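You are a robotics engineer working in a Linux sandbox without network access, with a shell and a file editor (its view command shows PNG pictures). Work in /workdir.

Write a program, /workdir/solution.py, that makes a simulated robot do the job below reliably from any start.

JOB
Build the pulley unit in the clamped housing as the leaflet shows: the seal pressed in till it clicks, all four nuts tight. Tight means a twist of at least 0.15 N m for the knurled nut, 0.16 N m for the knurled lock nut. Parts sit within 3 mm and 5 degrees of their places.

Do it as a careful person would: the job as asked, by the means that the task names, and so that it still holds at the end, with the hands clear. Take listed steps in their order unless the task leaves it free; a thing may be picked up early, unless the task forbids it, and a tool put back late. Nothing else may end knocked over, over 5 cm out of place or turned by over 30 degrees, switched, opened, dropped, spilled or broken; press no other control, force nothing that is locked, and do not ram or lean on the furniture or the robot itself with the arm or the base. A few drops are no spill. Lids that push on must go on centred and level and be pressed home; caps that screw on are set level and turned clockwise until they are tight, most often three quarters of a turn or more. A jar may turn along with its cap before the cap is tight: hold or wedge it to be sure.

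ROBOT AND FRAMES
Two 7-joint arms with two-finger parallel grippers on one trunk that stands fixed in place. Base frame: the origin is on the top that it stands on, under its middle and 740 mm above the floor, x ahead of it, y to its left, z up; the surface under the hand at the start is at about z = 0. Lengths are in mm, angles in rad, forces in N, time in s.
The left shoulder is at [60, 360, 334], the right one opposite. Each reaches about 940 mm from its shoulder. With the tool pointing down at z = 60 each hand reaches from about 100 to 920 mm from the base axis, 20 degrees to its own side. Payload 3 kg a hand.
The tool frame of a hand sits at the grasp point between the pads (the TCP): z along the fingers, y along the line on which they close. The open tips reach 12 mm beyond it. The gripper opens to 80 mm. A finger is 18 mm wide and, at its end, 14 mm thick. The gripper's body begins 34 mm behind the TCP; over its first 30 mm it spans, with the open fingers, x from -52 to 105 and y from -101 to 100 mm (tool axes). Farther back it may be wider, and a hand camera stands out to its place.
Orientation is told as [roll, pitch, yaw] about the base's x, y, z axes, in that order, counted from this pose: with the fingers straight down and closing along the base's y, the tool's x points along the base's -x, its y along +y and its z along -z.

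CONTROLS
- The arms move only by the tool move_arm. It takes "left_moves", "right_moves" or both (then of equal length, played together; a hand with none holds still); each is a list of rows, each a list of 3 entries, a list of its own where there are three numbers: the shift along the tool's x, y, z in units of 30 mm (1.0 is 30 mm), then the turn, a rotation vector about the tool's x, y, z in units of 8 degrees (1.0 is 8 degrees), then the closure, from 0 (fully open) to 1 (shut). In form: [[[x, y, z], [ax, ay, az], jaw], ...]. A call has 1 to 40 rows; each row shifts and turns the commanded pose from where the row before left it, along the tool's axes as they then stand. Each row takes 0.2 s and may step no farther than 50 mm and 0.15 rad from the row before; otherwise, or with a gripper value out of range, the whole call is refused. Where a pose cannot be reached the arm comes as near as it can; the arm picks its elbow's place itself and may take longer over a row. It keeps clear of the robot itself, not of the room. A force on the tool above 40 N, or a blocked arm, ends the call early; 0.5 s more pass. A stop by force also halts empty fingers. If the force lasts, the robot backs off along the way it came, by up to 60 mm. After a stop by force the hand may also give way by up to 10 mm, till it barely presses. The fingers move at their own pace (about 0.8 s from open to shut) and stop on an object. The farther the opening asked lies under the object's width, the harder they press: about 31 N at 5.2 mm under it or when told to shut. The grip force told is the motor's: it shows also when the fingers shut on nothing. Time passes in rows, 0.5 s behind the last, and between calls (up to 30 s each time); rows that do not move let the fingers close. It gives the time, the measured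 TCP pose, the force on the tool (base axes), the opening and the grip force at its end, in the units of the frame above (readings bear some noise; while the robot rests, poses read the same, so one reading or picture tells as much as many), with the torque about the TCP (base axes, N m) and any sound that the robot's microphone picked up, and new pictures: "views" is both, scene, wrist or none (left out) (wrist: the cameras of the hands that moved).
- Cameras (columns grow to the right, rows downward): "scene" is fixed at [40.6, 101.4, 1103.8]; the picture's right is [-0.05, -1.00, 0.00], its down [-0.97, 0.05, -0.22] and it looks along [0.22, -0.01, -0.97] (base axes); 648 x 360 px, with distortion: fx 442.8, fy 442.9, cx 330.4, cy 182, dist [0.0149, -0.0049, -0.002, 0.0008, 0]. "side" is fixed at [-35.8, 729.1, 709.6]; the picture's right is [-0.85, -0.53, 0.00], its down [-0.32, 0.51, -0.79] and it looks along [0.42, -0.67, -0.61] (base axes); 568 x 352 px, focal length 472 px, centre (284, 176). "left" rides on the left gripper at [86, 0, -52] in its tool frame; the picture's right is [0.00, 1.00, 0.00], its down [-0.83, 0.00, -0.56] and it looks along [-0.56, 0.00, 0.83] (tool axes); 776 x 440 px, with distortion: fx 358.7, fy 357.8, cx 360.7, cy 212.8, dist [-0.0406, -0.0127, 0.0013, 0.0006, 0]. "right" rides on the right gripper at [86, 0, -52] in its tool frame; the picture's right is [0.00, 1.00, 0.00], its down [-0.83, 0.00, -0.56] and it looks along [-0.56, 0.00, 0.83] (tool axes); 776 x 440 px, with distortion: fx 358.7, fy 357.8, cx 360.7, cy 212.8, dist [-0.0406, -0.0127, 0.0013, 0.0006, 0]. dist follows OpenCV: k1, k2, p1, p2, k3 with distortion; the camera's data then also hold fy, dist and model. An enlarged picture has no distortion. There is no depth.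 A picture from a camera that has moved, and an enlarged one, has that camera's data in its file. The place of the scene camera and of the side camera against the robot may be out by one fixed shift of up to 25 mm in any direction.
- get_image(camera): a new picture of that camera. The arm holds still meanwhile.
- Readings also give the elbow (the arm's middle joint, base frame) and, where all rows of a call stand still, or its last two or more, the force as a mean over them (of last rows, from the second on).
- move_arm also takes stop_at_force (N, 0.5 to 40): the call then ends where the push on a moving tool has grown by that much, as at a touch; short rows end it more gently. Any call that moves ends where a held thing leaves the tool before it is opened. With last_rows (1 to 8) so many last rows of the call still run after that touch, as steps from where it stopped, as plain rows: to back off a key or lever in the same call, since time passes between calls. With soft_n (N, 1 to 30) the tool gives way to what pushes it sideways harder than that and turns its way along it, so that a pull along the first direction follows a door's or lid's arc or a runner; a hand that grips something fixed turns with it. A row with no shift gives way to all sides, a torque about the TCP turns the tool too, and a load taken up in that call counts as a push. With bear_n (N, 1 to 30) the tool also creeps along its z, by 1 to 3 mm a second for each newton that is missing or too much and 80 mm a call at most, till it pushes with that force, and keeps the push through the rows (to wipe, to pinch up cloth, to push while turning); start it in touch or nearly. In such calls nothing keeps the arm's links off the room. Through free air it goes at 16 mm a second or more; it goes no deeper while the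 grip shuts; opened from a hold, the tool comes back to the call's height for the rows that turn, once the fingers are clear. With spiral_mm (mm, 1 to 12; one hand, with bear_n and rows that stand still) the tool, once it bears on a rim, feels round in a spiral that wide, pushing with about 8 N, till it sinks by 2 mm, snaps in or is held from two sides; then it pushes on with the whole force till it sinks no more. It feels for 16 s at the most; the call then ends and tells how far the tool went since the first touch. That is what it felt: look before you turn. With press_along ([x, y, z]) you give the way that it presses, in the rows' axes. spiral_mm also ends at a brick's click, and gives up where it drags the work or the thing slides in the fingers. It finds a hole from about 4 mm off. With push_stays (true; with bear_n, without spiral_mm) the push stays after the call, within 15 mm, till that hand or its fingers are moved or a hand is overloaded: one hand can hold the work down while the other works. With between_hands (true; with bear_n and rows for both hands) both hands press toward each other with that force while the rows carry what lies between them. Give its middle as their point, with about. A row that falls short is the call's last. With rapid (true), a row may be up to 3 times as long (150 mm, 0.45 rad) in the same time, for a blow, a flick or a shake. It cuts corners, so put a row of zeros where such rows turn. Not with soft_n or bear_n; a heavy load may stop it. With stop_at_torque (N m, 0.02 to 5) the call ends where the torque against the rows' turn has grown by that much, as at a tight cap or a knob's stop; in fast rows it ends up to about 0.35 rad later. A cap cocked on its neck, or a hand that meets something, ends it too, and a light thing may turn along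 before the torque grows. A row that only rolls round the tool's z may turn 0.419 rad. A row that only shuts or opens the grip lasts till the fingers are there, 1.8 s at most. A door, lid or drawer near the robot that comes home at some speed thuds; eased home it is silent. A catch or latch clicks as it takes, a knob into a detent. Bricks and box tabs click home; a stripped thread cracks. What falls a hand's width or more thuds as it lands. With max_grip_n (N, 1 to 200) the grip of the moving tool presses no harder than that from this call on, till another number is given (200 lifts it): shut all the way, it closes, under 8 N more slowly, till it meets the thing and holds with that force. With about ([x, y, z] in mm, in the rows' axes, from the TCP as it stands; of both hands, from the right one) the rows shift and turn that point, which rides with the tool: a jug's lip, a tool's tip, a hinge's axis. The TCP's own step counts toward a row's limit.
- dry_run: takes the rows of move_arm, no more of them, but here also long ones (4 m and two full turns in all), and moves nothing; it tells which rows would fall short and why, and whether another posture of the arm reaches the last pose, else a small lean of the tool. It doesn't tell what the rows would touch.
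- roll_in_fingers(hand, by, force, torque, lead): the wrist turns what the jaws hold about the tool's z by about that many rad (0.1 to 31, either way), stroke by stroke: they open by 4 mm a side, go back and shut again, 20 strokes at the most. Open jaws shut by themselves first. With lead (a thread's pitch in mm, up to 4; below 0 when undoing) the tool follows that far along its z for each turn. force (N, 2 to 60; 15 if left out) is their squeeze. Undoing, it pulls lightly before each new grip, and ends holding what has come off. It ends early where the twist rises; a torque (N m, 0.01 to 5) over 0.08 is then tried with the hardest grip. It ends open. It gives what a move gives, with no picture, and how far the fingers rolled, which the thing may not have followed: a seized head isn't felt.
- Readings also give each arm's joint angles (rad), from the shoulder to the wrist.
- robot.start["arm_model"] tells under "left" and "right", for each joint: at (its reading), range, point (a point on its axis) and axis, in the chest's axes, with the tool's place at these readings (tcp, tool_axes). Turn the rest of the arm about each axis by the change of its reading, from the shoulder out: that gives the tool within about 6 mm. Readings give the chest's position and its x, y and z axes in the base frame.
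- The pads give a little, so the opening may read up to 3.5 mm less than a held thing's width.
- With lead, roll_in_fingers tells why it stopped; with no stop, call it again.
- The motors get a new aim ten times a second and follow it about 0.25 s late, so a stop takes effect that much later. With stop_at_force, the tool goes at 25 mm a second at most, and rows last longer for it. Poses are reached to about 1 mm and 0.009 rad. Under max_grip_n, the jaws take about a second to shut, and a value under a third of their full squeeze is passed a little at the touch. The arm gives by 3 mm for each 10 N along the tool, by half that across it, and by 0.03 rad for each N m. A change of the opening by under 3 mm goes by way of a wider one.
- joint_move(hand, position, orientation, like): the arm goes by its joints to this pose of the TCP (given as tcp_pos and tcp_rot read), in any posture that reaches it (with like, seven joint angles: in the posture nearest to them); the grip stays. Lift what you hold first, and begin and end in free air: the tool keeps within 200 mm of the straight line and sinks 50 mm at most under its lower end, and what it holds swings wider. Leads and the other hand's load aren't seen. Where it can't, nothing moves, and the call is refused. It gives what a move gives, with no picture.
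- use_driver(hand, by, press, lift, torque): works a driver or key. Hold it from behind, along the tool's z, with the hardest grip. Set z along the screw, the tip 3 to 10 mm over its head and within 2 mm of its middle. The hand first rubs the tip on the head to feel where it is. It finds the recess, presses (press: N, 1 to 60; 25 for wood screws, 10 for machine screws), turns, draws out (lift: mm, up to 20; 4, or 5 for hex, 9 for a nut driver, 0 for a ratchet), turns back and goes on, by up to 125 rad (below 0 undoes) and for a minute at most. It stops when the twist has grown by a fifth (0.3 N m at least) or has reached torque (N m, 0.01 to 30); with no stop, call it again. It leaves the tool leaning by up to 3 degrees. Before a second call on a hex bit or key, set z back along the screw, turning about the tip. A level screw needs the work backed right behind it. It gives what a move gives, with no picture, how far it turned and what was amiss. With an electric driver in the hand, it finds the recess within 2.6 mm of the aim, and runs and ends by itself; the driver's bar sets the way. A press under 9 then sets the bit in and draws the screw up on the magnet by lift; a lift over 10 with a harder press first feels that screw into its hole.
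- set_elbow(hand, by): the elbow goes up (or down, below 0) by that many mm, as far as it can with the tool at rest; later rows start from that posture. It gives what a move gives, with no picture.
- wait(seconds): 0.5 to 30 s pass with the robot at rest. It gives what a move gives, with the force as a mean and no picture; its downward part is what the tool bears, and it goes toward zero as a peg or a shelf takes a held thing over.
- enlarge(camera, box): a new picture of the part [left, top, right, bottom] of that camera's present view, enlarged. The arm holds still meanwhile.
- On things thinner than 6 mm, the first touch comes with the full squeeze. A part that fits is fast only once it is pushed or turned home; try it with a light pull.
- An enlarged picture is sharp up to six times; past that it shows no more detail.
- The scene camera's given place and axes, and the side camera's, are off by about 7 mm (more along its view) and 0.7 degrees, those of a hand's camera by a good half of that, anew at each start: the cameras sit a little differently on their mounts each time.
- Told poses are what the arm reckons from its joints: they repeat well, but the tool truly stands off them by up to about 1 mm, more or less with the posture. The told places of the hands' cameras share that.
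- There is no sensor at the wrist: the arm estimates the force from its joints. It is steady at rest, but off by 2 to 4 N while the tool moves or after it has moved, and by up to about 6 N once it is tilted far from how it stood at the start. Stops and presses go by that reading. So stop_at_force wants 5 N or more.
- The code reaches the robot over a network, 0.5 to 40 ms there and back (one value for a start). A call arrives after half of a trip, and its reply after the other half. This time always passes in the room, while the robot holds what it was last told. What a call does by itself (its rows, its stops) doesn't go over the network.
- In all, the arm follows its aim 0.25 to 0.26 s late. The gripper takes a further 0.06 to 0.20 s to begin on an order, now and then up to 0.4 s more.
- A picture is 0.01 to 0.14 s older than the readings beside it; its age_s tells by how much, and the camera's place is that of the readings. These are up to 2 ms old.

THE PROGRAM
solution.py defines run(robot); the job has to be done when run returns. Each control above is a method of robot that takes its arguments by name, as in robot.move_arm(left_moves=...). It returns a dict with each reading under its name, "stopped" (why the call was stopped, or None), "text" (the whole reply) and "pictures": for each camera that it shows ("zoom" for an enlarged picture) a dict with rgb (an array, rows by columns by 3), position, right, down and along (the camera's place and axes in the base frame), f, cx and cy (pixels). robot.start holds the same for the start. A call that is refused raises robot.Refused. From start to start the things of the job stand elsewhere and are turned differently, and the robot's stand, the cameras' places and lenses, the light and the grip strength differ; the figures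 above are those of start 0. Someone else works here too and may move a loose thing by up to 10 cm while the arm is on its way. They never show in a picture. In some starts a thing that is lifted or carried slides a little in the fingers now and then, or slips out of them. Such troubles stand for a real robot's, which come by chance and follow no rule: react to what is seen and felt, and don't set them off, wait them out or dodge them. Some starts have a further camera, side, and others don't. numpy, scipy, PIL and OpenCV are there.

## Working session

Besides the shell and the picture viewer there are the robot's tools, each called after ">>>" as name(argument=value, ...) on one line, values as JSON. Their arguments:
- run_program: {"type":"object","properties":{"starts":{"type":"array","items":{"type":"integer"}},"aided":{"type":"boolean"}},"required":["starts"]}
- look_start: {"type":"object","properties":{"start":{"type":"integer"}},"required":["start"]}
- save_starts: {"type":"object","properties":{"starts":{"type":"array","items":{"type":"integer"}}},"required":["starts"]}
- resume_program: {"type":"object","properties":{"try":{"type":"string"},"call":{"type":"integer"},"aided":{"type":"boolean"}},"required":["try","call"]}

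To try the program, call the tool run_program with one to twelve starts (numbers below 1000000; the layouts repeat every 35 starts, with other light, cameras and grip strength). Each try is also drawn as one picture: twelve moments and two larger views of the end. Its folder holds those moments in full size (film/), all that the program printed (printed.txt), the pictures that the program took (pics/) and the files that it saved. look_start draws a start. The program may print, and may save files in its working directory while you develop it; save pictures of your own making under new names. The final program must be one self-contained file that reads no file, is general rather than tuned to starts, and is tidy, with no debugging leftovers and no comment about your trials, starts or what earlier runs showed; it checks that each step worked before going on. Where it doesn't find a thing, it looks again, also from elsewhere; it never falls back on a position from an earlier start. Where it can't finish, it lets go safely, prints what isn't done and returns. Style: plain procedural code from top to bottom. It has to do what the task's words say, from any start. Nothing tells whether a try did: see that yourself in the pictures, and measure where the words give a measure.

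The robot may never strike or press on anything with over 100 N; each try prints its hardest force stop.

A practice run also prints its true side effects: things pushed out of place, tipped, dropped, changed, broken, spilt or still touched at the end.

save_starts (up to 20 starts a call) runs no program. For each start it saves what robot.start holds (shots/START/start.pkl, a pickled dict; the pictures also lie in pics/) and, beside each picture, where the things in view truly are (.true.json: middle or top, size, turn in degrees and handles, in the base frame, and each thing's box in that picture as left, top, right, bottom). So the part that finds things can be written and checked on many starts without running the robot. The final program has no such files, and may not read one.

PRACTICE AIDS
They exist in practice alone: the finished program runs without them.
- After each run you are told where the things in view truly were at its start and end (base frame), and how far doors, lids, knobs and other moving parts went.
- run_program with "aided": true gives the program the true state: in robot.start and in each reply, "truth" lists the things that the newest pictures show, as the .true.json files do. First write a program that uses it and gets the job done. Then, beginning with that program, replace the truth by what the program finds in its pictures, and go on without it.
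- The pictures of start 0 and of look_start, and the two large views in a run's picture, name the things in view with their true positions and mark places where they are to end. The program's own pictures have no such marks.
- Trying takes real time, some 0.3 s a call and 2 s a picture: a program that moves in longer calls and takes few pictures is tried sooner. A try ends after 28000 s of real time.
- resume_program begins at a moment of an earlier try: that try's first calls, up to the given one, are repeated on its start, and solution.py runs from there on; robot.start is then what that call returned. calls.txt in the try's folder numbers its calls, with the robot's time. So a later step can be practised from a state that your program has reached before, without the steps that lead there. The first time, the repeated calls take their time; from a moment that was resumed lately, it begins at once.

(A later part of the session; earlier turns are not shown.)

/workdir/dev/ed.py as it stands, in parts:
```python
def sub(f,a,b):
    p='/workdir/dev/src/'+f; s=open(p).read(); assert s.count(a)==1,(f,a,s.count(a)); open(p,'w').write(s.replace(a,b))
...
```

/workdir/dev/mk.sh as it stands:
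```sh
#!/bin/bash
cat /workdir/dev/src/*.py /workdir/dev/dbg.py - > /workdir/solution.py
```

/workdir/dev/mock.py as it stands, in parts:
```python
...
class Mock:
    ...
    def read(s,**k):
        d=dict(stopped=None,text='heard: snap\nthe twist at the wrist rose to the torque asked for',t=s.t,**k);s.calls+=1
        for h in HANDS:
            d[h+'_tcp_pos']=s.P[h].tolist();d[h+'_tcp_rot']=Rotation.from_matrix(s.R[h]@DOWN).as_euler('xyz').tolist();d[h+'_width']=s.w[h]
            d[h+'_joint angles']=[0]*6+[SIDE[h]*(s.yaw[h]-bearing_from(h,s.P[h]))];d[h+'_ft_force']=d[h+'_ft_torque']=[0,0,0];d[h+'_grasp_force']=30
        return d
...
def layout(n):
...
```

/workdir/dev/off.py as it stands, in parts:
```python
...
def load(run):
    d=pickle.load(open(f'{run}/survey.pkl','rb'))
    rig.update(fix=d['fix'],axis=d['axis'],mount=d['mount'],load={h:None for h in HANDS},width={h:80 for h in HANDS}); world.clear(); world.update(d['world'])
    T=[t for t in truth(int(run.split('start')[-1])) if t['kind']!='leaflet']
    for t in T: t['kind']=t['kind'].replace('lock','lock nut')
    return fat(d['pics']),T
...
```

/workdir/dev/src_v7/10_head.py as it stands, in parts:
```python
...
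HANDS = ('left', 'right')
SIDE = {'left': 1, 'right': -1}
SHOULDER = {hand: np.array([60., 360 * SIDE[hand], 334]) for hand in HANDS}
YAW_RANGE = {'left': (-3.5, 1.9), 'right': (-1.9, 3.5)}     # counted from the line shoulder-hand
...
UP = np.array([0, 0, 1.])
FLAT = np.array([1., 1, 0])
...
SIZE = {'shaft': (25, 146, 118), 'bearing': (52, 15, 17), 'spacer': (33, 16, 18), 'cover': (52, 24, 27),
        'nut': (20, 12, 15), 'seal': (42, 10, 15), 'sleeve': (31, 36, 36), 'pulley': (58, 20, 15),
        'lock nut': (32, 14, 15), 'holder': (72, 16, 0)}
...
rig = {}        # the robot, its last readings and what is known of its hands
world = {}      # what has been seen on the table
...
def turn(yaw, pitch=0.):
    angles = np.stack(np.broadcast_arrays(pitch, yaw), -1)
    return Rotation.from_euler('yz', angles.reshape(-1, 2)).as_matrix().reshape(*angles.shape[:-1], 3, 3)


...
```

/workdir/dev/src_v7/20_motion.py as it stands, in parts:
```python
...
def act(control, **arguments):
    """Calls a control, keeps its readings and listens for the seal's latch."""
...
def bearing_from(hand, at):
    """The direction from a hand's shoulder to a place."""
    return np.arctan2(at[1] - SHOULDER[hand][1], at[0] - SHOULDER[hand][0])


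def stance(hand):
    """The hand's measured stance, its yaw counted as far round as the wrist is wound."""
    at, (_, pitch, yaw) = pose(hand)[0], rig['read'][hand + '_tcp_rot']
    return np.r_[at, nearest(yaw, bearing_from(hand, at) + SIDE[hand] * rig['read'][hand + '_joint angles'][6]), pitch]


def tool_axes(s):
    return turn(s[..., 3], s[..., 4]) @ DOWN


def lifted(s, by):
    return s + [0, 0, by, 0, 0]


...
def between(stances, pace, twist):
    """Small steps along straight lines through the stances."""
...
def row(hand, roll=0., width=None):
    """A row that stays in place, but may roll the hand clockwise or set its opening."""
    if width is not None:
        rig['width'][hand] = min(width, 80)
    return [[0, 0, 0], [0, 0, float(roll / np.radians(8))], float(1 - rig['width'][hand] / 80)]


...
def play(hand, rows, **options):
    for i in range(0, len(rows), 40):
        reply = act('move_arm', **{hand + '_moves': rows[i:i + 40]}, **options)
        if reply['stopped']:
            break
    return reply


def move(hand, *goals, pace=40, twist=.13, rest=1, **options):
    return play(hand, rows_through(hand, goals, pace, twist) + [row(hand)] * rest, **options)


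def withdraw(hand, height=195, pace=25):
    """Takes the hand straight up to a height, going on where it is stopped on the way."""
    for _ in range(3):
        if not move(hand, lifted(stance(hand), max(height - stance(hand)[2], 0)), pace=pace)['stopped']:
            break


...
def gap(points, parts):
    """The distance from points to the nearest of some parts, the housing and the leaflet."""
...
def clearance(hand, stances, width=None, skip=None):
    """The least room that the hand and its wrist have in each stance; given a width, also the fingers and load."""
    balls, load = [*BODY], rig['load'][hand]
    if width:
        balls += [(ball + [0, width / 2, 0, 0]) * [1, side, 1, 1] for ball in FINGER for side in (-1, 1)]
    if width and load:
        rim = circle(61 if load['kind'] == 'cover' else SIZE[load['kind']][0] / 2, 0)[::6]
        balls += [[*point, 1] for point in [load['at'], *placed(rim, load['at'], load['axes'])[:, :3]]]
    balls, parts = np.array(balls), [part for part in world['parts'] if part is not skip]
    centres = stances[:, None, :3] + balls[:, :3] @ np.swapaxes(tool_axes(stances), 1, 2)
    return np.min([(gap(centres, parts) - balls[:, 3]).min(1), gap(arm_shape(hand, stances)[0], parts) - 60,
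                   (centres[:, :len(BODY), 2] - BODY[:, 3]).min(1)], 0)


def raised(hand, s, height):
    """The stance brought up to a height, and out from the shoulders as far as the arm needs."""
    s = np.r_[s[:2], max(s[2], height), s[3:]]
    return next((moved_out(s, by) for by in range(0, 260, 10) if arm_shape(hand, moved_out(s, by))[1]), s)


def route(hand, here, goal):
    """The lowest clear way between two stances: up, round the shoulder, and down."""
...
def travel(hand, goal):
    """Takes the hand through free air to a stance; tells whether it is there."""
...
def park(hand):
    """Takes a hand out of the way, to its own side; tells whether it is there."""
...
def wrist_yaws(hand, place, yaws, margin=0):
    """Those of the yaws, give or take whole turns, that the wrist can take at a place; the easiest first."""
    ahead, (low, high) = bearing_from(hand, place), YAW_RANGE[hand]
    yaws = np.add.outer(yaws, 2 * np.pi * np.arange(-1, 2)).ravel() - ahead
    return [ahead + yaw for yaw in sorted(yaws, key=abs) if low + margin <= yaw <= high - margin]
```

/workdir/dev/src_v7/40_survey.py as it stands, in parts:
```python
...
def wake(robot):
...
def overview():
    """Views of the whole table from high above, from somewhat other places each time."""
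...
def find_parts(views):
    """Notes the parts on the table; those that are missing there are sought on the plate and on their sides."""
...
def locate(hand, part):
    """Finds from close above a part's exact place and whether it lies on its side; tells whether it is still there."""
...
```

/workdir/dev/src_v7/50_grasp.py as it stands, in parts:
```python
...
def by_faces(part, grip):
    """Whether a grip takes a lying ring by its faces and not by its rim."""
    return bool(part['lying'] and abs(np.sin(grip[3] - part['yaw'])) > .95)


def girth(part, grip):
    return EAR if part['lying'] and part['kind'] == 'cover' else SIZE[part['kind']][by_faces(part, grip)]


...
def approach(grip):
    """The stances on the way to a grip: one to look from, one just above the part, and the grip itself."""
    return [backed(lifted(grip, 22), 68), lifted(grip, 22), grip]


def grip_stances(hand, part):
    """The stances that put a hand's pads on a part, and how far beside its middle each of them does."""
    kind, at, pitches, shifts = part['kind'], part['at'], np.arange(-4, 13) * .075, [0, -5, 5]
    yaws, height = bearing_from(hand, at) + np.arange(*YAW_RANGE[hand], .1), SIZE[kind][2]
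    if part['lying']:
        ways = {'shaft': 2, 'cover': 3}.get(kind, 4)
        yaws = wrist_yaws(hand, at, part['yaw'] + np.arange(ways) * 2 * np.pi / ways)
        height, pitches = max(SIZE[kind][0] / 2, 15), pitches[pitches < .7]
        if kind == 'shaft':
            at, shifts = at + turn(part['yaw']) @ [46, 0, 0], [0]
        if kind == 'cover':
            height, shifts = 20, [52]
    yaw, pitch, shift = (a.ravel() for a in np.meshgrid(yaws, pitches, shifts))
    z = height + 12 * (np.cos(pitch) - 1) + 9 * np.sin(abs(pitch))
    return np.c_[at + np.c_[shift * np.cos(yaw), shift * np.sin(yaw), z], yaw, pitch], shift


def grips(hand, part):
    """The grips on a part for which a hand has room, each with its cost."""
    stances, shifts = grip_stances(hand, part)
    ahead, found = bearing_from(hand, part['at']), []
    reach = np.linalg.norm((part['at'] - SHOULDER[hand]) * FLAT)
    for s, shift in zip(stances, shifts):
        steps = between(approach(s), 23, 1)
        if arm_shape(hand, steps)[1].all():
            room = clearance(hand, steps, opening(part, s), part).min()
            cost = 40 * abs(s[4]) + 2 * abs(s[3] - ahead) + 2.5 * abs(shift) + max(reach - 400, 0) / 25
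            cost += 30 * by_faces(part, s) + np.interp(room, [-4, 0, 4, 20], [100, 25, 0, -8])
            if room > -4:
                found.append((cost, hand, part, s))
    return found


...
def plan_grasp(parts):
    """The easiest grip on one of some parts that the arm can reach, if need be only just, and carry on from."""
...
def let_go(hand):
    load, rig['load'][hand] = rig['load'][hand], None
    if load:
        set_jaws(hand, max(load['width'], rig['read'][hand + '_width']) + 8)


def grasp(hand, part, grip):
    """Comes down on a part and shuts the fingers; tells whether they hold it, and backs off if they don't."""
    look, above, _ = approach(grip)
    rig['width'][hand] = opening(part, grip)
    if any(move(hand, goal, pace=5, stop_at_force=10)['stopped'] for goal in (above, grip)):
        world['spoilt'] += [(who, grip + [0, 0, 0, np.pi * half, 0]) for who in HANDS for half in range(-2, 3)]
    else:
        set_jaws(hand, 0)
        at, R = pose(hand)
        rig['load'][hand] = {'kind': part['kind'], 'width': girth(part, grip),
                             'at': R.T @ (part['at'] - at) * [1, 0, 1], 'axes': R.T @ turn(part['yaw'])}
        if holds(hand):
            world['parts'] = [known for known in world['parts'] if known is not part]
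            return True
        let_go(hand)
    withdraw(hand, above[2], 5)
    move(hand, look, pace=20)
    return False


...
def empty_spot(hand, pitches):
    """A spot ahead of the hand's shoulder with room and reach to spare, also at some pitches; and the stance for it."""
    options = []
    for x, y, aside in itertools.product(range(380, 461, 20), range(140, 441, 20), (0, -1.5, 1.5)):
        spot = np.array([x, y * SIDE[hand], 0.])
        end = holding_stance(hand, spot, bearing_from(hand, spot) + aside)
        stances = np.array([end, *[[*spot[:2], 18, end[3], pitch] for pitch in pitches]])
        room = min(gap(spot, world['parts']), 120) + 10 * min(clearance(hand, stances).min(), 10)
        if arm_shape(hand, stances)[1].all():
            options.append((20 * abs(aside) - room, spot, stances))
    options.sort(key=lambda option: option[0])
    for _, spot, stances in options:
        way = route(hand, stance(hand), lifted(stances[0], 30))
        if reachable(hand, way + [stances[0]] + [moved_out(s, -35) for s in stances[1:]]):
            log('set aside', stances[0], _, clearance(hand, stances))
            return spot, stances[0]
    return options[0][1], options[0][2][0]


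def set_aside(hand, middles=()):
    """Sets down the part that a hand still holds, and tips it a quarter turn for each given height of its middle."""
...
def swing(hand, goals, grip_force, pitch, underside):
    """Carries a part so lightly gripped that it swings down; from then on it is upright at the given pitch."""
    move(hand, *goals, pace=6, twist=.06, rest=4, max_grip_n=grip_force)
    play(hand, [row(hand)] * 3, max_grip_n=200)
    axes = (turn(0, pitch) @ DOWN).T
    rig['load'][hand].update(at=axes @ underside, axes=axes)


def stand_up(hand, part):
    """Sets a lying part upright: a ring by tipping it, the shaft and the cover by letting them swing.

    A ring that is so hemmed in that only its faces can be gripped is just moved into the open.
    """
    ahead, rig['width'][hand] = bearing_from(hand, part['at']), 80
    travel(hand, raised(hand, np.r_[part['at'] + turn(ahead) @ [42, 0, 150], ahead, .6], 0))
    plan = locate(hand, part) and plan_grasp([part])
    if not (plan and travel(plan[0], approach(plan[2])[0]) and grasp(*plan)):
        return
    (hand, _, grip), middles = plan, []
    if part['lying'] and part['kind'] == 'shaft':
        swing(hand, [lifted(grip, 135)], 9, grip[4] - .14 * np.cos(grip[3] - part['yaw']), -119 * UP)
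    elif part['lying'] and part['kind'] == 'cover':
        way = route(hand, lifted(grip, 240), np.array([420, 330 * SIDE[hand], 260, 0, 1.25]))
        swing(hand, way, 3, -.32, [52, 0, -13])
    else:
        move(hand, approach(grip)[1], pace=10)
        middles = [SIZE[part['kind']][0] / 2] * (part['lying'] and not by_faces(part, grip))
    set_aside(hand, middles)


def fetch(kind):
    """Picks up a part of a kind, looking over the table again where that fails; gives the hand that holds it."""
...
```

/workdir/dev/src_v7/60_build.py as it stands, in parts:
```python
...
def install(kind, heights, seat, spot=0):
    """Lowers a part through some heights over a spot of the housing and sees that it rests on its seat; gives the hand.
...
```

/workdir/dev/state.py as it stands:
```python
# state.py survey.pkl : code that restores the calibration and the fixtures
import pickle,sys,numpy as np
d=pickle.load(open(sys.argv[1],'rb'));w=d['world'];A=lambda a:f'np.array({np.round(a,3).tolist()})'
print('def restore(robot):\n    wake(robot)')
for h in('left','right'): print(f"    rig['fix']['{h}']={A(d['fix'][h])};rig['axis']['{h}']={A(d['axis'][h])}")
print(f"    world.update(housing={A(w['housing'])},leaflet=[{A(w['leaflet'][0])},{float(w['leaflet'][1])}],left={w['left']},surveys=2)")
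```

```bash
cd /workdir; python - <<'E'
exec(open('/workdir/dev/ed.py').read())
between('50_grasp.py','def grip_stances','def grips(','''def grip_stances(hand, part):
    """The stances that put a hand's pads on a part, and how far beside the best place each of them does."""
    kind, at, pitches, shifts = part['kind'], part['at'], np.arange(-4, 13) * .075, [0, -5, 5]
    yaws, height = bearing_from(hand, at) + np.arange(*YAW_RANGE[hand], .1), SIZE[kind][2]
    if part['lying']:
        ways = {'shaft': 2, 'cover': 3}.get(kind, 4)
        yaws = wrist_yaws(hand, at, part['yaw'] + np.arange(ways) * 2 * np.pi / ways)
        height, pitches = 20 if kind == 'cover' else max(SIZE[kind][0] / 2, 15), pitches[pitches < .7]
        shifts = {'shaft': [46, 15, 0, -15, -33], 'cover': [52]}.get(kind, shifts)
    yaw, pitch, shift = (a.ravel() for a in np.meshgrid(yaws, pitches, shifts))
    toward = part['yaw'] if part['lying'] and kind == 'shaft' else yaw
    z = height + 12 * (np.cos(pitch) - 1) + 9 * np.sin(abs(pitch))
    return np.c_[at + np.c_[shift * np.cos(toward), shift * np.sin(toward), z], yaw, pitch], shift - shifts[0]


''')
between('50_grasp.py','    A ring that is so hemmed in','    ahead, rig[','''    A part that is too hemmed in for the grip that this needs is just moved into the open.
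    """
''')
between('50_grasp.py','    (hand, _, grip), middles = plan, []','    set_aside(hand, middles)\n\n\ndef fetch','''    (hand, _, grip), lying, middles = plan, part['lying'] and part['kind'], []
    if lying == 'shaft' and np.linalg.norm(grip[:2] - part['at'][:2]) > 40:
        swing(hand, [lifted(grip, 135)], 9, grip[4] - .14 * np.cos(grip[3] - part['yaw']), -119 * UP)
    elif lying == 'cover':
        way = route(hand, lifted(grip, 240), np.array([420, 330 * SIDE[hand], 260, 0, 1.25]))
        swing(hand, way, 3, -.32, [52, 0, -13])
    else:
        move(hand, approach(grip)[1], pace=10)
        if lying == 'shaft':
            rig['load'][hand]['overhang'] = 60
        elif lying and not by_faces(part, grip):
            middles = [SIZE[lying][0] / 2]
''')
sub('50_grasp.py',"""'width': girth(part, grip),
""","""'width': girth(part, grip), 'overhang': 0,
""")
sub('50_grasp.py','''        room = min(gap(spot, world['parts']), 120) + 10''','''        length = spot + np.outer([-1, -.5, 0, .5, 1], turn(end[3]) @ [rig['load'][hand]['overhang'], 0, 0])
        room = min(*gap(length, world['parts']), 120) + 10''')
sub('20_motion.py',"""SIZE[load['kind']][0] / 2, 0)[::6]""","""SIZE[load['kind']][0] / 2 + load['overhang'], 0)[::6]""")
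E
cat > tmp/cover_mc.py <<'E'
import sys
A=sys.argv[1:];sys.argv=sys.argv[:1]
exec(open('/workdir/dev/mock.py').read())
log=lambda *a:0
rng=np.random.default_rng(0);res={}
for n in range(35):
    robot=Mock();wake(robot);layout(n);base=[p for p in world['parts']]
    for kind in A:
      for _ in range(8):
        world['parts']=[p for p in base if p['kind']!='shaft' and p['kind']!=kind] if kind=='shaft' else [p for p in base if p['kind'] in('holder','nut','seal','sleeve','pulley','lock nut') and p['kind']!=kind]
        while True:
            at=np.r_[world['housing'][:2]+rng.normal(0,[120,220]),0];yaw=rng.uniform(0,6.28)
            L=at+np.outer(np.linspace(-1,1,9),turn(yaw)@[60 if kind=='shaft' else 0,0,0])+5*UP
            if gap(L,world['parts']).min()>(14 if kind=='shaft' else SIZE[kind][0]/2) and 90<at[0]<600 and abs(at[1])<600 and min(np.linalg.norm((L-SHOULDER[h])[:,:2],axis=1).min() for h in HANDS)>130: break
        p=dict(kind=kind,at=at,yaw=yaw,lying=True,merit=1);world['parts'].append(p)
        G=sorted(sum([grips(h,p) for h in HANDS],[]),key=lambda o:o[0])
        r='none' if not G else 'proper' if kind!='shaft' or np.linalg.norm(G[0][3][:2]-at[:2])>40 else 'fallback'
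        res.setdefault(kind,[]).append(r)
        if r=='none': print(n,kind,'none',at.round(),round(yaw,2),'rel',(at-world['housing']).round())
        if r=='fallback':
            _,h,_,g=G[0];world['parts'].pop();R=tool_axes(g);robot.P[h]=g[:3]+22*UP;robot.R[h]=R;robot.yaw[h]=g[3];rig['read'].update(robot.read())
            rig['load'][h]=dict(kind=kind,width=25,overhang=60,at=R.T@(at-g[:3])*[1,0,1],axes=R.T@turn(yaw))
            spot,end=empty_spot(h,());rig['load'][h]=None
            q=dict(p,at=spot,yaw=yaw+end[3]-g[3]);L=spot+np.outer(np.linspace(-1,1,9),turn(q['yaw'])@[60,0,0]);room=gap(L,world['parts']).min()
            world['parts'].append(q);G=sorted(sum([grips(hh,q) for hh in HANDS],[]),key=lambda o:o[0])
            print(n,'fallback',at.round(),h,g.round(2),'->',spot,round(room),'then',G and round(np.linalg.norm(G[0][3][:2]-spot[:2])))
import collections
print({k:collections.Counter(v) for k,v in res.items()})
E
timeout 550 python tmp/cover_mc.py shaft </dev/null 2>&1 | tail -90
```

```text
0 shaft none [416.  91.   0.] 1.52 rel [101.  17.   0.]
0 fallback [299. -95.   0.] right [309.44 -84.72  15.     0.78   0.  ] -> [ 380. -340.    0.] 68 then 46
2 shaft none [ 114. -236.    0.] 6.05 rel [-151. -260.    0.]
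2 fallback [421. -52.   0.] right [420.63 -52.05  15.    -0.55   0.  ] -> [ 460. -440.    0.] 106 then 46
2 fallback [206. 411.   0.] left [230.61 389.    17.99  -0.74   0.68] -> [460. 440.   0.] 68 then 46
2 fallback [ 211. -210.    0.] left [ 198.13 -202.19   17.99   -0.59    0.68] -> [460. 440.   0.] 68 then 46
4 fallback [209. 298.   0.] left [210.71 265.48  17.99  -1.53   0.68] -> [460. 440.   0.] 113 then 46
6 fallback [ 411. -137.    0.] right [ 4.4374e+02 -1.2994e+02  1.5000e+01  2.1000e-01  0.0000e+00] -> [ 460. -260.    0.] 51 then 46
7 fallback [ 313. -204.    0.] right [ 326.21 -210.6    15.     -0.46    0.  ] -> [ 420. -440.    0.] 91 then 46
7 fallback [348. 192.   0.] left [348.3  191.84  15.     0.86   0.  ] -> [460. 440.   0.] 86 then 46
9 shaft none [190. 468.   0.] 5.39 rel [-125.  544.    0.]
10 fallback [ 214. -423.    0.] right [ 213.92 -423.35   17.99    0.48    0.68] -> [ 440. -140.    0.] 42 then 46
10 fallback [279. 220.   0.] left [3.1070e+02 2.2941e+02 1.5640e+01 2.8000e-01 8.0000e-02] -> [380. 380.   0.] 126 then 46
10 fallback [ 126. -130.    0.] left [ 1.4072e+02 -1.2868e+02  1.5000e+01  8.0000e-02  0.0000e+00] -> [380. 380.   0.] 126 then 46
11 shaft none [ 160. -498.    0.] 0.49 rel [-105. -422.    0.]
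11 fallback [ 101. -162.    0.] right [  87.43 -167.96   17.99    0.43    0.6 ] -> [ 420. -440.    0.] 41 then 46
11 fallback [ 396. -265.    0.] right [ 409.32 -271.66   15.     -0.45    0.  ] -> [ 420. -440.    0.] 41 then 46
12 fallback [511. 295.   0.] left [ 5.2346e+02  2.8661e+02  1.6210e+01 -5.9000e-01 -1.5000e-01] -> [400. 260.   0.] 49 then 46
14 shaft none [219.  36.   0.] 1.35 rel [-96.  62.   0.]
14 fallback [ 225. -106.    0.] left [ 222.71 -139.38   15.     -1.63    0.  ] -> [420. 260.   0.] 69 then 46
15 fallback [ 300. -167.    0.] right [ 2.9993e+02 -1.6707e+02  1.7990e+01  9.0000e-02  6.0000e-01] -> [ 420. -440.    0.] 121 then 46
18 fallback [ 599. -433.    0.] right [ 610.33 -423.67   15.      0.71    0.  ] -> [ 460. -420.    0.] 72 then 46
20 fallback [ 225. -153.    0.] left [ 2.2526e+02 -1.5292e+02  1.5000e+01 -1.0000e-01  0.0000e+00] -> [380. 440.   0.] 124 then 46
21 fallback [ 296. -253.    0.] right [ 3.0911e+02 -2.4559e+02  1.5640e+01  4.9000e-01  8.0000e-02] -> [ 460. -440.    0.] 62 then 46
21 fallback [393.  88.   0.] left [424.48  79.25  17.89  -3.41   0.52] -> [460. 440.   0.] 89 then 46
22 fallback [ 240. -282.    0.] right [ 225.82 -275.79   17.99   -0.4     0.6 ] -> [ 460. -420.    0.] 112 then 46
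22 fallback [430. 236.   0.] left [430.5  268.79  17.89   1.57   0.52] -> [440. 440.   0.] 127 then 46
23 fallback [344. 311.   0.] left [ 3.4421e+02  3.1107e+02  1.5640e+01 -1.4900e+00  8.0000e-02] -> [400. 260.   0.] 65 then 46
23 fallback [176. 144.   0.] right [189.4  151.38  15.     0.51   0.  ] -> [ 380. -360.    0.] 73 then 46
23 shaft none [491.  21.   0.] 4.54 rel [176.  47.   0.]
24 fallback [264. 342.   0.] left [263.86 341.58  17.99  -1.4    0.68] -> [380. 240.   0.] 135 then 46
24 fallback [138. 169.   0.] right [ 1.2324e+02  1.7012e+02  1.7890e+01 -1.0000e-01  5.2000e-01] -> [ 380. -340.    0.] 31 then 15
24 shaft none [ 332. -246.    0.] 0.08 rel [  17. -120.    0.]
26 fallback [ 240. -405.    0.] right [ 2.2637e+02 -4.0998e+02  1.7990e+01  3.6000e-01  6.0000e-01] -> [ 460. -360.    0.] 76 then 46
27 fallback [ 556. -325.    0.] right [ 5.4083e+02 -3.2417e+02  1.5000e+01 -4.0000e-02  0.0000e+00] -> [ 380. -400.    0.] 140 then 46
28 fallback [ 192. -499.    0.] right [ 2.0527e+02 -4.9221e+02  1.7990e+01  4.9000e-01  6.8000e-01] -> [ 460. -440.    0.] 60 then 46
28 fallback [ 290. -299.    0.] right [ 3.0338e+02 -2.9165e+02  1.6710e+01  5.0000e-01  2.2000e-01] -> [ 460. -440.    0.] 60 then 46
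29 fallback [241. 309.   0.] left [255.71 339.    17.99   1.12   0.68] -> [380. 440.   0.] 90 then 46
30 fallback [428.  33.   0.] left [423.55  18.59  15.    -1.86   0.  ] -> [460. 440.   0.] 86 then 46
30 shaft none [493.  99.   0.] 1.8 rel [178. 125.   0.]
32 fallback [ 223. -146.    0.] left [ 2.3243e+02 -1.5756e+02  1.5640e+01 -9.3000e-01 -8.0000e-02] -> [420. 440.   0.] 95 then 46
33 fallback [ 235. -209.    0.] right [ 220.65 -214.55   17.46    0.35    0.38] -> [ 460. -280.    0.] 36 then 15
33 fallback [216. 117.   0.] left [230.83 112.75  15.    -0.3    0.  ] -> [380. 440.   0.] 82 then 46
33 fallback [ 373. -218.    0.] right [ 3.8758e+02 -2.1436e+02  1.5000e+01  2.8000e-01  0.0000e+00] -> [ 460. -280.    0.] 36 then 46
34 fallback [ 180. -136.    0.] right [ 180.44 -135.63   17.12    2.14    0.3 ] -> [ 400. -380.    0.] 60 then 46
34 fallback [485.  75.   0.] left [ 4.8537e+02  7.4590e+01  1.7120e+01 -1.8700e+00 -3.0000e-01] -> [380. 340.   0.] 125 then 46
{'shaft': Counter({'proper': 234, 'fallback': 38, 'none': 8})}
```

```bash
cd /workdir; (python dev/state.py runs/047_start248/survey.pkl; cat <<'E'
def run(robot):
    restore(robot)
    find_parts(overview())
    install('shaft', (130, 32), 12)
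    for h in HANDS: park(h)
E
) | dev/mk.sh; timeout 400 python tmp/cover_mc.py nut bearing sleeve </dev/null 2>&1 | tail -50
```

```text
6 sleeve none [ 188. -404.    0.] 2.03 rel [-127. -378.    0.]
11 bearing none [167. 436.   0.] 0.52 rel [-98. 512.   0.]
15 nut none [197. 207.   0.] 0.7 rel [-118.  133.    0.]
16 bearing none [146. 241.   0.] 4.55 rel [-169.  317.    0.]
19 nut none [ 240. -355.    0.] 3.5 rel [ -75. -329.    0.]
19 nut none [517. -43.   0.] 3.81 rel [202. -17.   0.]
20 sleeve none [287.  89.   0.] 1.03 rel [-28. 115.   0.]
22 sleeve none [280. -92.   0.] 3.87 rel [  15. -116.    0.]
23 nut none [ 570. -223.    0.] 0.93 rel [ 255. -197.    0.]
28 sleeve none [283.  91.   0.] 2.52 rel [-32. 116.   0.]
31 nut none [524. -29.   0.] 0.65 rel [209.  97.   0.]
{'nut': Counter({'proper': 275, 'none': 5}), 'bearing': Counter({'proper': 278, 'none': 2}), 'sleeve': Counter({'proper': 276, 'none': 4})}
```

>>> resume_program(try="runs/046_start248", call=75)

```text
start 248: the program ran to its end; ended at 533 s after 341 calls; force stops 0; side effects: none; picture: runs/048_start248/film.png
truly, at the start (base frame, mm): shaft middle [357.0, 42.0, 73.0], turned -38.0 degrees; ball bearing middle [458.0, -68.0, 8.0], turned -43.0 degrees; ball bearing middle [493.0, 180.0, 8.0], turned -158.0 degrees; brass spacer middle [206.0, 0.0, 8.0], turned -11.0 degrees; blue cover middle [210.0, -297.0, 12.0], turned -111.0 degrees; black sleeve middle [361.0, -281.0, 18.0], turned 138.0 degrees; belt pulley middle [158.0, 244.0, 10.0], turned -90.0 degrees; knurled nut middle [415.0, -247.0, 6.0], turned 93.0 degrees; knurled nut middle [246.0, -474.0, 6.0], turned -71.0 degrees; knurled nut middle [544.0, -515.0, 6.0], turned 1.0 degrees; shaft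 seal middle [411.0, -165.0, 5.0], turned 144.0 degrees; knurled lock nut middle [464.0, -299.0, 7.0], turned 124.0 degrees; leaflet middle [642.0, -209.0, 133.0], turned -83.0 degrees; shaft holder middle [420.0, 49.0, 8.0], turned -90.0 degrees
truly, at the end (base frame, mm): shaft middle [315.0, -126.0, 85.0], turned 91.0 degrees; ball bearing middle [458.0, -68.0, 8.0], turned -43.0 degrees; ball bearing middle [493.0, 180.0, 8.0], turned -158.0 degrees; brass spacer middle [206.0, 0.0, 8.0], turned -11.0 degrees; blue cover middle [204.0, -305.0, 12.0], turned -117.0 degrees; black sleeve middle [366.0, -305.0, 18.0], turned 162.0 degrees; belt pulley middle [158.0, 244.0, 10.0], turned -90.0 degrees; knurled nut middle [415.0, -247.0, 6.0], turned 93.0 degrees; knurled nut middle [246.0, -474.0, 6.0], turned -71.0 degrees; knurled nut middle [544.0, -515.0, 6.0], turned 1.0 degrees; shaft seal middle [411.0, -165.0, 5.0], turned 144.0 degrees; knurled lock nut middle [464.0, -299.0, 7.0], turned 124.0 degrees; leaflet middle [642.0, -209.0, 133.0], turned -83.0 degrees
```

```bash
cd /workdir; grep -v "pic$" runs/048_start248/log.txt | grep -v "^part [^s]\|^part s[^h]" | grep -v " [34][09][0-9]\.[0-9], -\?0\.0[0-9]\?, 0\.\(5\|6\|59\|61\|51\|49\)\]" | cut -c1-230
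```

```text
part shaft [289.0, -277.0, 0.0] 3.07 0.56 LYING
    #45 164 move l [471.5, 379.4, 330.7, -1.56, 0.0] F[-0.5, -0.8, 0.1] T-0.12 w80.0/0.0
grasp shaft right [289.0, -277.0, 16.71, -0.07, 0.22] 172.03 [-1.18] 4 0
    #46 168 move r [328.9, -263.1, 149.5, 0.34, 0.6] F[-1.1, 1.6, -0.5] T0.27 w80.0/0.1
locate shaft 0.58 [292.8, -273.27, 0.02, 310.08] 0.48 [3.8, 3.73, 0.02] LYING
grasp shaft right [292.8, -273.27, 17.12, -0.04, 0.3] 194.95 [-2.25] 4 0
    #48 171 move r [313.0, -273.7, 104.5, -0.04, 0.3] F[-0.1, 0.1, 0.1] T0.28 w80.0/0.1
    #49 175 move r [293.4, -273.9, 40.8, -0.05, 0.3] F[0.9, -0.3, -0.8] T-0.02 w49.1/0.1 stopped in row 15 (right hand): the force on the tool changed by as much as was asked; the commanded pose now lies on the row's line, as far 
    #50 176 move r [293.4, -274.0, 40.7, -0.04, 0.3] F[-0.1, 0.3, -1.1] T0.07 w49.1/0.1
    #51 177 move r [313.0, -274.3, 103.6, -0.04, 0.3] F[-0.2, 0.3, -0.4] T-0.1 w49.1/0.1
part shaft [293.0, -273.0, 0.0] 3.07 0.58 LYING
    #94 220 move l [469.7, 379.7, 330.2, -1.57, -0.0] F[-0.4, -0.3, -0.3] T0.01 w80.0/0.0
grasp shaft right [293.0, -273.0, 16.71, 3.07, -0.22] 198.1 [-2.33] 4 10
    #95 223 move r [331.4, -256.1, 152.5, 0.35, 0.6] F[0.3, 0.8, -0.8] T0.11 w80.0/0.1
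locate shaft 0.58 [292.45, -273.02, 0.01, 310.09] 0.5 [-0.55, -0.02, 0.01] LYING
grasp shaft right [292.45, -273.02, 17.12, 3.1, -0.3] 203.6 [-2.46] 4 10
    #97 230 move r [312.3, -274.0, 104.3, 3.1, -0.3] F[0.3, 2.0, 0.5] T0.15 w80.0/0.1
    #98 234 move r [292.9, -273.5, 38.5, 3.09, -0.3] F[1.8, 0.3, 0.6] T-0.06 w49.1/0.0
    #99 236 move r [293.7, -273.0, 27.6, 3.1, -0.3] F[2.2, -0.6, 1.3] T-0.34 w49.1/0.1 stopped in row 4 (right hand): the force on the tool changed by as much as was asked; the commanded pose now lies on the row's line, as far alo
    #100 237 move r [293.0, -273.6, 39.0, 3.09, -0.3] F[6.2, -2.9, -3.8] T-0.6 w49.1/0.1
    #101 238 move r [311.1, -272.3, 104.6, 3.12, -0.29] F[-0.1, 1.3, -1.4] T0.04 w49.1/0.1
part shaft [293.0, -275.0, 0.0] 3.07 0.57 LYING
    #144 284 move l [470.5, 379.8, 330.0, -1.57, -0.0] F[-0.1, 0.4, -0.3] T0.09 w80.0/0.0
grasp shaft right [278.04, -273.95, 17.72, -0.07, 0.45] 188.02 [-3.56] 4 20
    #145 288 move r [332.8, -260.7, 150.3, 0.34, 0.6] F[-1.8, 0.2, -1.3] T0.09 w80.0/0.0
locate shaft 0.56 [292.56, -273.33, 0.01, 309.99] 0.53 [-0.44, 1.67, 0.01] LYING
grasp shaft right [325.53, -274.71, 17.72, -0.04, 0.45] 216.17 [4.25] 4 20
    #147 291 move r [355.1, -276.1, 101.1, -0.04, 0.45] F[-0.6, 0.2, -0.6] T-0.05 w80.0/0.0
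    #148 294 move r [324.9, -273.9, 39.2, -0.04, 0.45] F[-1.7, 0.4, -0.4] T-0.02 w49.1/0.2
    #149 296 move r [326.2, -275.0, 17.5, -0.05, 0.45] F[-1.0, 0.9, 0.9] T0.15 w49.1/0.0
    #150 297 move r [326.3, -274.9, 17.7, -0.05, 0.45] F[-0.6, 1.2, 0.8] T0.09 w24.6/29.4
    #151 299 move r [325.2, -275.3, 39.6, -0.04, 0.44] F[-0.9, -0.2, -5.0] T-0.05 w24.6/29.2
set aside [432.88, -447.74, 17.7, -0.23, 0.45] -193.4 [33.98]
    #152 302 move r [433.8, -447.4, 46.5, -0.22, 0.45] F[-0.7, 0.8, -5.1] T0.03 w24.6/28.7
    #153 306 move r [433.1, -447.0, 17.8, -0.23, 0.45] F[-0.2, 1.1, -3.6] T0.1 w24.6/29.4 stopped in row 12 (right hand): the force on the tool changed by as much as was asked; the commanded pose now lies on the row's line, as far
    #154 307 move r [433.1, -447.0, 17.8, -0.23, 0.45] F[-0.5, 1.0, -0.4] T0.07 w32.8/0.0
    #155 308 move r [461.6, -454.3, 100.6, -0.23, 0.45] F[0.0, 1.2, 0.1] T-0.06 w32.8/0.1
part shaft [399.0, -439.0, 0.0] 6.0 0.54 LYING
    #198 353 move l [470.7, 379.7, 330.7, -1.57, -0.0] F[0.0, -0.6, -0.2] T-0.14 w80.0/0.1
grasp shaft right [443.22, -451.68, 15.0, -0.28, 0.0] -7.9 [48.0] 4 20
    #199 356 move r [440.2, -449.8, 150.1, -0.23, 0.6] F[-0.8, 1.5, -0.8] T0.21 w79.6/0.0
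locate shaft 0.52 [399.85, -439.57, -0.03, 288.38] 0.37 [0.85, -0.57, -0.03] LYING
grasp shaft right [355.37, -427.84, 15.0, -0.26, 0.0] -7.94 [21.84] 4 20
    #201 359 move r [355.0, -427.1, 105.1, -0.26, 0.0] F[1.6, -0.8, -0.8] T0.01 w79.6/0.1
    #202 363 move r [355.3, -427.6, 36.6, -0.26, -0.0] F[0.5, 0.9, -0.7] T0.04 w48.8/0.1
    #203 364 move r [354.8, -427.6, 14.7, -0.25, -0.0] F[-0.1, 0.0, -0.8] T0.07 w48.8/0.1
    #204 366 move r [354.7, -427.7, 14.8, -0.25, -0.0] F[0.0, 0.2, -0.4] T0.05 w24.6/29.1
    #205 372 move r [354.5, -427.7, 150.9, -0.26, 0.0] F[0.6, -0.8, -5.8] T-0.13 w24.6/9.0
    #206 373 move r [354.3, -427.7, 151.0, -0.26, -0.0] F[0.1, 0.3, -4.8] T-0.13 w24.6/27.9
set aside [400.0, -440.0, 119.0, -0.23, 0.14] -220 [130.8]
    #207 375 move r [400.7, -440.2, 148.4, -0.23, 0.14] F[-2.1, -0.3, -5.5] T0.01 w24.6/28.7
    #208 377 move r [400.2, -440.6, 125.1, -0.23, 0.14] F[-0.1, 0.1, -5.5] T0.09 w24.6/28.6 stopped in row 11 (right hand): the force on the tool changed by as much as was asked; the commanded pose now lies on the row's line, as f
    #209 379 move r [401.4, -440.4, 125.0, -0.24, 0.14] F[0.2, -0.5, -0.1] T0.02 w32.8/0.1
    #210 380 move r [408.2, -442.4, 208.5, -0.23, 0.14] F[0.4, 0.5, -0.8] T-0.07 w32.8/0.1
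part shaft [449.0, -513.0, 0.0] 5.65 0.47 LYING
    #253 422 move l [470.3, 380.0, 330.7, -1.57, 0.0] F[-0.6, 0.1, 0.3] T-0.12 w80.0/0.0
grasp shaft right [486.21, -540.04, 15.0, -0.63, 0.0] -6.28 [19.02] 4 20
    #254 425 move r [488.1, -528.6, 150.6, -0.37, 0.6] F[-1.0, 2.1, 0.9] T0.14 w80.0/0.0
locate shaft 0.47 [451.53, -503.44, -0.02, 554.41] 0.51 [2.53, 9.56, -0.02] LYING
grasp shaft right [485.52, -534.42, 15.0, -0.74, 0.0] -5.08 [17.07] 4 20
    #256 429 move r [486.2, -534.4, 105.0, -0.74, 0.0] F[1.1, 0.3, 1.0] T0.16 w80.0/0.0
    #257 433 move r [486.2, -533.9, 36.2, -0.74, -0.0] F[0.7, 1.3, -0.4] T0.07 w49.1/0.0
    #258 434 move r [485.9, -535.1, 15.4, -0.74, -0.0] F[-0.2, 0.4, -0.9] T0.11 w49.1/0.0
    #259 436 move r [485.9, -535.1, 15.4, -0.74, -0.0] F[0.3, 0.0, -0.2] T0.11 w24.6/29.2
    #260 442 move r [485.3, -535.1, 150.4, -0.74, 0.0] F[-0.3, 1.2, -5.3] T0.03 w24.6/9.3
    #261 443 move r [485.2, -535.1, 150.8, -0.74, 0.0] F[-0.1, 1.5, -5.6] T-0.06 w24.6/28.9
set aside [400.0, -440.0, 119.0, -0.23, -0.14] -220 [125.28]
    #262 446 move r [401.0, -440.0, 149.3, -0.23, -0.14] F[0.3, 0.6, -6.3] T-0.06 w24.6/28.8
    #263 448 move r [400.1, -439.6, 125.4, -0.23, -0.14] F[-0.2, 0.0, -5.9] T0.03 w24.6/28.6 stopped in row 11 (right hand): the force on the tool changed by as much as was asked; the commanded pose now lies on the row's line, as 
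    #264 449 move r [400.1, -439.7, 125.5, -0.23, -0.14] F[0.0, 0.2, -0.6] T-0.07 w32.8/0.1
    #265 451 move r [391.3, -437.6, 208.2, -0.23, -0.14] F[0.6, -0.4, 0.5] T-0.01 w32.8/0.1
part shaft [404.25, -440.75, 0.0] 0 0.51 
    #308 491 move l [469.7, 379.6, 330.3, -1.57, 0.0] F[1.1, -0.8, -0.2] T-0.04 w80.0/0.1
grasp shaft right [404.25, -440.75, 118.0, -0.23, 0.0] -8.0 [118.61] 4 20
    #309 494 move r [403.9, -440.4, 207.4, -0.23, -0.0] F[0.1, 0.7, -0.7] T0.11 w80.0/0.0
locate shaft 0.45 [404.69, -440.6, -0.09, 0.0] 0.55 [0.44, 0.15, -0.09] 
    #311 498 move r [405.9, -440.5, 140.3, -0.23, -0.0] F[-1.7, 0.8, -0.9] T0.08 w38.6/0.1
    #312 500 move r [404.4, -440.6, 118.3, -0.24, 0.0] F[-0.3, 1.1, -1.3] T-0.03 w38.6/0.2
    #313 501 move r [404.4, -440.7, 118.4, -0.24, 0.0] F[-0.3, 0.8, -1.3] T0.01 w24.6/29.1
    #314 503 move r [404.8, -440.1, 139.3, -0.23, 0.01] F[0.9, 1.2, -4.9] T-0.07 w24.6/29.0
carry [314.36, -126.64, 150.4, 0.84, -0.0] [25.57]
    #315 507 move r [313.7, -127.4, 248.4, 0.85, -0.0] F[0.8, 1.4, -5.7] T0.07 w24.6/29.0
    #316 508 move r [314.6, -126.6, 248.8, 0.85, -0.0] F[0.9, 1.5, -5.6] T0.01 w24.6/28.9
    #317 512 move r [314.5, -126.6, 150.6, 0.85, 0.0] F[0.7, -0.4, -5.1] T0.12 w24.6/28.9
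    #318 515 move r [314.4, -126.6, 138.0, 0.85, 0.0] F[0.0, 0.0, -5.5] T0.13 w24.6/29.0 stopped in row 11 (right hand): the force on the tool changed by as much as was asked; the commanded pose now lies on the row's line, as far 
    #319 519 move r [314.6, -127.0, 131.1, 1.49, 0.0] F[0.1, 1.6, -4.8] T-0.11 w24.6/29.0 stopped in row 15 (right hand): the torque grew by the amount asked; the commanded pose is now the measured one
    #320 520 move r [314.6, -127.0, 130.8, 1.49, 0.0] F[-0.6, 1.5, -0.5] T-0.03 w32.8/0.0
    #321 522 move r [315.1, -127.5, 195.6, 1.49, 0.0] F[-0.2, 1.7, -0.4] T-0.15 w32.8/0.1
    #322 524 move r [294.1, -104.9, 199.6, 2.34, -0.0] F[0.4, 1.2, -1.2] T-0.06 w80.0/0.0
    #324 529 move r [342.9, -118.8, 199.4, 0.24, 0.0] F[-1.0, 1.5, -0.8] T-0.1 w80.0/0.1
height shaft 12
level 11.0 0.56 [0.25, 0.0, 11.0]
merit 0.46
    #326 533 move r [471.6, -519.3, 331.3, 1.58, 0.0] F[-0.6, 0.3, -0.5] T-0.07 w80.0/0.0
```

```bash
cd /workdir; python - <<'E'
exec(open('/workdir/dev/ed.py').read())
sub('50_grasp.py','2.5 * abs(shift)','2.5 * min(abs(shift), 25)')
E
grep -n "353\.\| 356\.\| 359\." runs/048_start248/calls.txt | head; grep -h -A8 "^set aside \[[0-9.]*, [-0-9.]*, 119" runs/0[0-3]*/log.txt | grep "set aside\|stopped" | cut -c1-130 | head -20; python - <<'E'
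import json,glob
f=glob.glob('/workdir/shots/0/pics/*scene.true.json')[0]
d=json.load(open(f)); print([t for t in (d if isinstance(d,list) else d['things']) if 'shaft' in str(t)[:60]][0])
E
```

```text
284:284 356.7 s dry_run
285:285 359.0 s move_arm
{'name': 'shaft', 'centre': [441.0, 30.0, 73.0], 'size': [32.0, 32.0, 146.0], 'yaw': -3.0, 'tilt': 0, 'foot_top_z': [0.0, 146.0], 'box': [339, 105, 353, 134]}
```

```bash
cd /workdir; grep -n "min(abs(shift)" dev/src/50_grasp.py; sed -n 276,292p runs/048_start248/calls.txt; python dev/final.py </dev/null; cp solution.py dev/final_v8.py; cp -r dev/src dev/src_v8
```

```text
46:            cost = 40 * abs(s[4]) + 2 * abs(s[3] - ahead) + 2.5 * min(abs(shift), 25) + max(reach - 400, 0) / 25
276 332.3 s enlarge
277 332.3 s enlarge
278 332.3 s enlarge
279 332.4 s enlarge
280 352.8 s move_arm
281 352.9 s dry_run
282 355.6 s move_arm
283 355.6 s enlarge
284 356.7 s dry_run
285 359.0 s move_arm
286 362.6 s move_arm
287 364.3 s move_arm
288 365.6 s move_arm
289 371.5 s move_arm
290 372.7 s move_arm
291 373.0 s dry_run
292 374.8 s move_arm
lines 1053 longest 120
unused top {'run'}
move UNDEFINED {'twist', 'pace', 'rest'}
match unused {'score'}
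```

```bash
cd /workdir; (python dev/state.py runs/047_start248/survey.pkl; cat <<'E'
def tell(tag):
    r=act('get_image',camera='scene')
    for t in r.get('truth',[]):
        if t['name']=='shaft': log('TRUTH',tag,t['centre'],t['tilt'],t['foot_top_z'],stance('right'),'off',(np.array(t['centre'])-stance('right')[:3])@turn(stance('right')[3]))
def run(robot):
    restore(robot)
    h='right';rig['width'][h]=80
    part=dict(kind='shaft',at=np.array([400.,-440,0]),yaw=2.88,lying=True,merit=1);world['parts']=[part]
    for k,force in enumerate((9,9,9,7,7,9)):
        ahead, rig['width'][h] = bearing_from(h, part['at']), 80
        travel(h, raised(h, np.r_[part['at'] + turn(ahead) @ [42, 0, 150], ahead, .6], 0))
        if not locate(h,part) or not part['lying']: break
        plan=plan_grasp([part]);grip=plan[2];travel(h,approach(grip)[0]);world['parts']=[part]
        if not grasp(*plan): break
        tell('gripped')
        sign=np.cos(grip[3]-part['yaw'])
        swing(h,[lifted(grip,135)],force,grip[4]-.14*sign,-119*UP)
        tell(f'swung {force} sign {sign:.1f}')
        move(h,lifted(grip,140)+[0,0,0,0,-.14*sign],rest=3)
        tell('corrected')
        move(h,lifted(grip,140)+[0,0,0,0,.3*sign],rest=1)
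        move(h,lifted(grip,90)+[0,0,0,0,.3*sign],pace=3,stop_at_force=5)
        s=stance(h);d=turn(part['yaw'])[:,0];foot=s[:3]*FLAT-d*50
        arc=[np.r_[foot+d*122*np.sin(a)+UP*(122*np.cos(a)+14*np.sin(a)),s[3],0] for a in np.linspace(.5,1.56,8)]
        move(h,*arc,pace=6,max_grip_n=9)
        play(h,[row(h)]*2,max_grip_n=200)
        let_go(h);withdraw(h,150)
        part['at']=arc[-1][:3]*FLAT-d*46;world['parts']=[part]
        tell('laid')
E
) | dev/mk.sh
```

```text
(no output)
```

>>> resume_program(try="runs/048_start248", call=280, aided=true)

```text
start 248: the program ran to its end; ended at 426 s after 46 calls; force stops 0; side effects: none; picture: runs/049_start248/film.png
truly, at the start (base frame, mm): shaft middle [357.0, 42.0, 73.0], turned -38.0 degrees; ball bearing middle [458.0, -68.0, 8.0], turned -43.0 degrees; ball bearing middle [493.0, 180.0, 8.0], turned -158.0 degrees; brass spacer middle [206.0, 0.0, 8.0], turned -11.0 degrees; blue cover middle [210.0, -297.0, 12.0], turned -111.0 degrees; black sleeve middle [361.0, -281.0, 18.0], turned 138.0 degrees; belt pulley middle [158.0, 244.0, 10.0], turned -90.0 degrees; knurled nut middle [415.0, -247.0, 6.0], turned 93.0 degrees; knurled nut middle [246.0, -474.0, 6.0], turned -71.0 degrees; knurled nut middle [544.0, -515.0, 6.0], turned 1.0 degrees; shaft seal middle [411.0, -165.0, 5.0], turned 144.0 degrees; knurled lock nut middle [464.0, -299.0, 7.0], turned 124.0 degrees; leaflet middle [642.0, -209.0, 133.0], turned -83.0 degrees; shaft holder middle [420.0, 49.0, 8.0], turned -90.0 degrees
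truly, at the end (base frame, mm): shaft middle [294.0, -413.0, 73.0], turned -42.0 degrees; ball bearing middle [458.0, -68.0, 8.0], turned -43.0 degrees; ball bearing middle [493.0, 180.0, 8.0], turned -158.0 degrees; brass spacer middle [206.0, 0.0, 8.0], turned -11.0 degrees; blue cover middle [204.0, -305.0, 12.0], turned -117.0 degrees; black sleeve middle [366.0, -305.0, 18.0], turned 162.0 degrees; belt pulley middle [158.0, 244.0, 10.0], turned -90.0 degrees; knurled nut middle [415.0, -247.0, 6.0], turned 93.0 degrees; knurled nut middle [246.0, -474.0, 6.0], turned -71.0 degrees; knurled nut middle [544.0, -515.0, 6.0], turned 1.0 degrees; shaft seal middle [411.0, -165.0, 5.0], turned 144.0 degrees; knurled lock nut middle [464.0, -299.0, 7.0], turned 124.0 degrees; leaflet middle [642.0, -209.0, 133.0], turned -83.0 degrees
```

```bash
cd /workdir; cp dev/final_v8.py solution.py; grep -h "TRUTH\|locate" runs/049_start248/log.txt
```

```text
locate shaft 0.52 [400.26, -439.61, -0.03, 288.34] 0.35 [0.26, 0.39, -0.03] LYING
TRUTH gripped [402.0, -439.0, 14.0] 92 [-10.0, 38.0] [355.2, -427.6, 15.2, -0.25, 0.0] off [48.16, 0.58, -1.2]
TRUTH swung 9 sign -1.0 [363.0, -430.0, 99.0] 1 [26.0, 173.0] [355.4, -427.7, 150.4, -0.26, 0.0] off [7.94, -0.25, -51.4]
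TRUTH corrected [357.0, -428.0, 103.0] 6 [29.0, 178.0] [355.7, -427.9, 155.2, -0.26, 0.13] off [1.28, 0.23, -52.2]
TRUTH laid [328.0, -420.0, 14.0] 92 [-10.0, 38.0] [290.0, -410.2, 57.5, -0.26, -0.01] off [39.24, 0.22, -43.5]
locate shaft 0.54 [325.26, -421.35, -0.01, 288.58] 0.39 [-6.61, -0.19, -0.01] LYING
TRUTH gripped [327.0, -421.0, 14.0] 92 [-10.0, 38.0] [280.5, -409.6, 17.6, -0.25, 0.3] off [47.87, 0.6, -3.6]
TRUTH swung 9 sign -1.0 [286.0, -410.0, 97.0] 1 [24.0, 171.0] [281.8, -408.9, 152.2, -0.26, 0.3] off [4.34, -0.0, -55.2]
TRUTH corrected [278.0, -410.0, 102.0] 8 [27.0, 178.0] [280.7, -410.1, 157.1, -0.26, 0.44] off [-2.63, -0.61, -55.1]
TRUTH laid [294.0, -413.0, 73.0] 0 [0.0, 146.0] [281.4, -409.3, 155.2, -0.25, 0.17] off [13.13, -0.43, -82.2]
locate shaft 0.12 [255.75, -392.12, -0.01, -0.11] 0.12 [0.1, 11.3, -0.01] LYING
```

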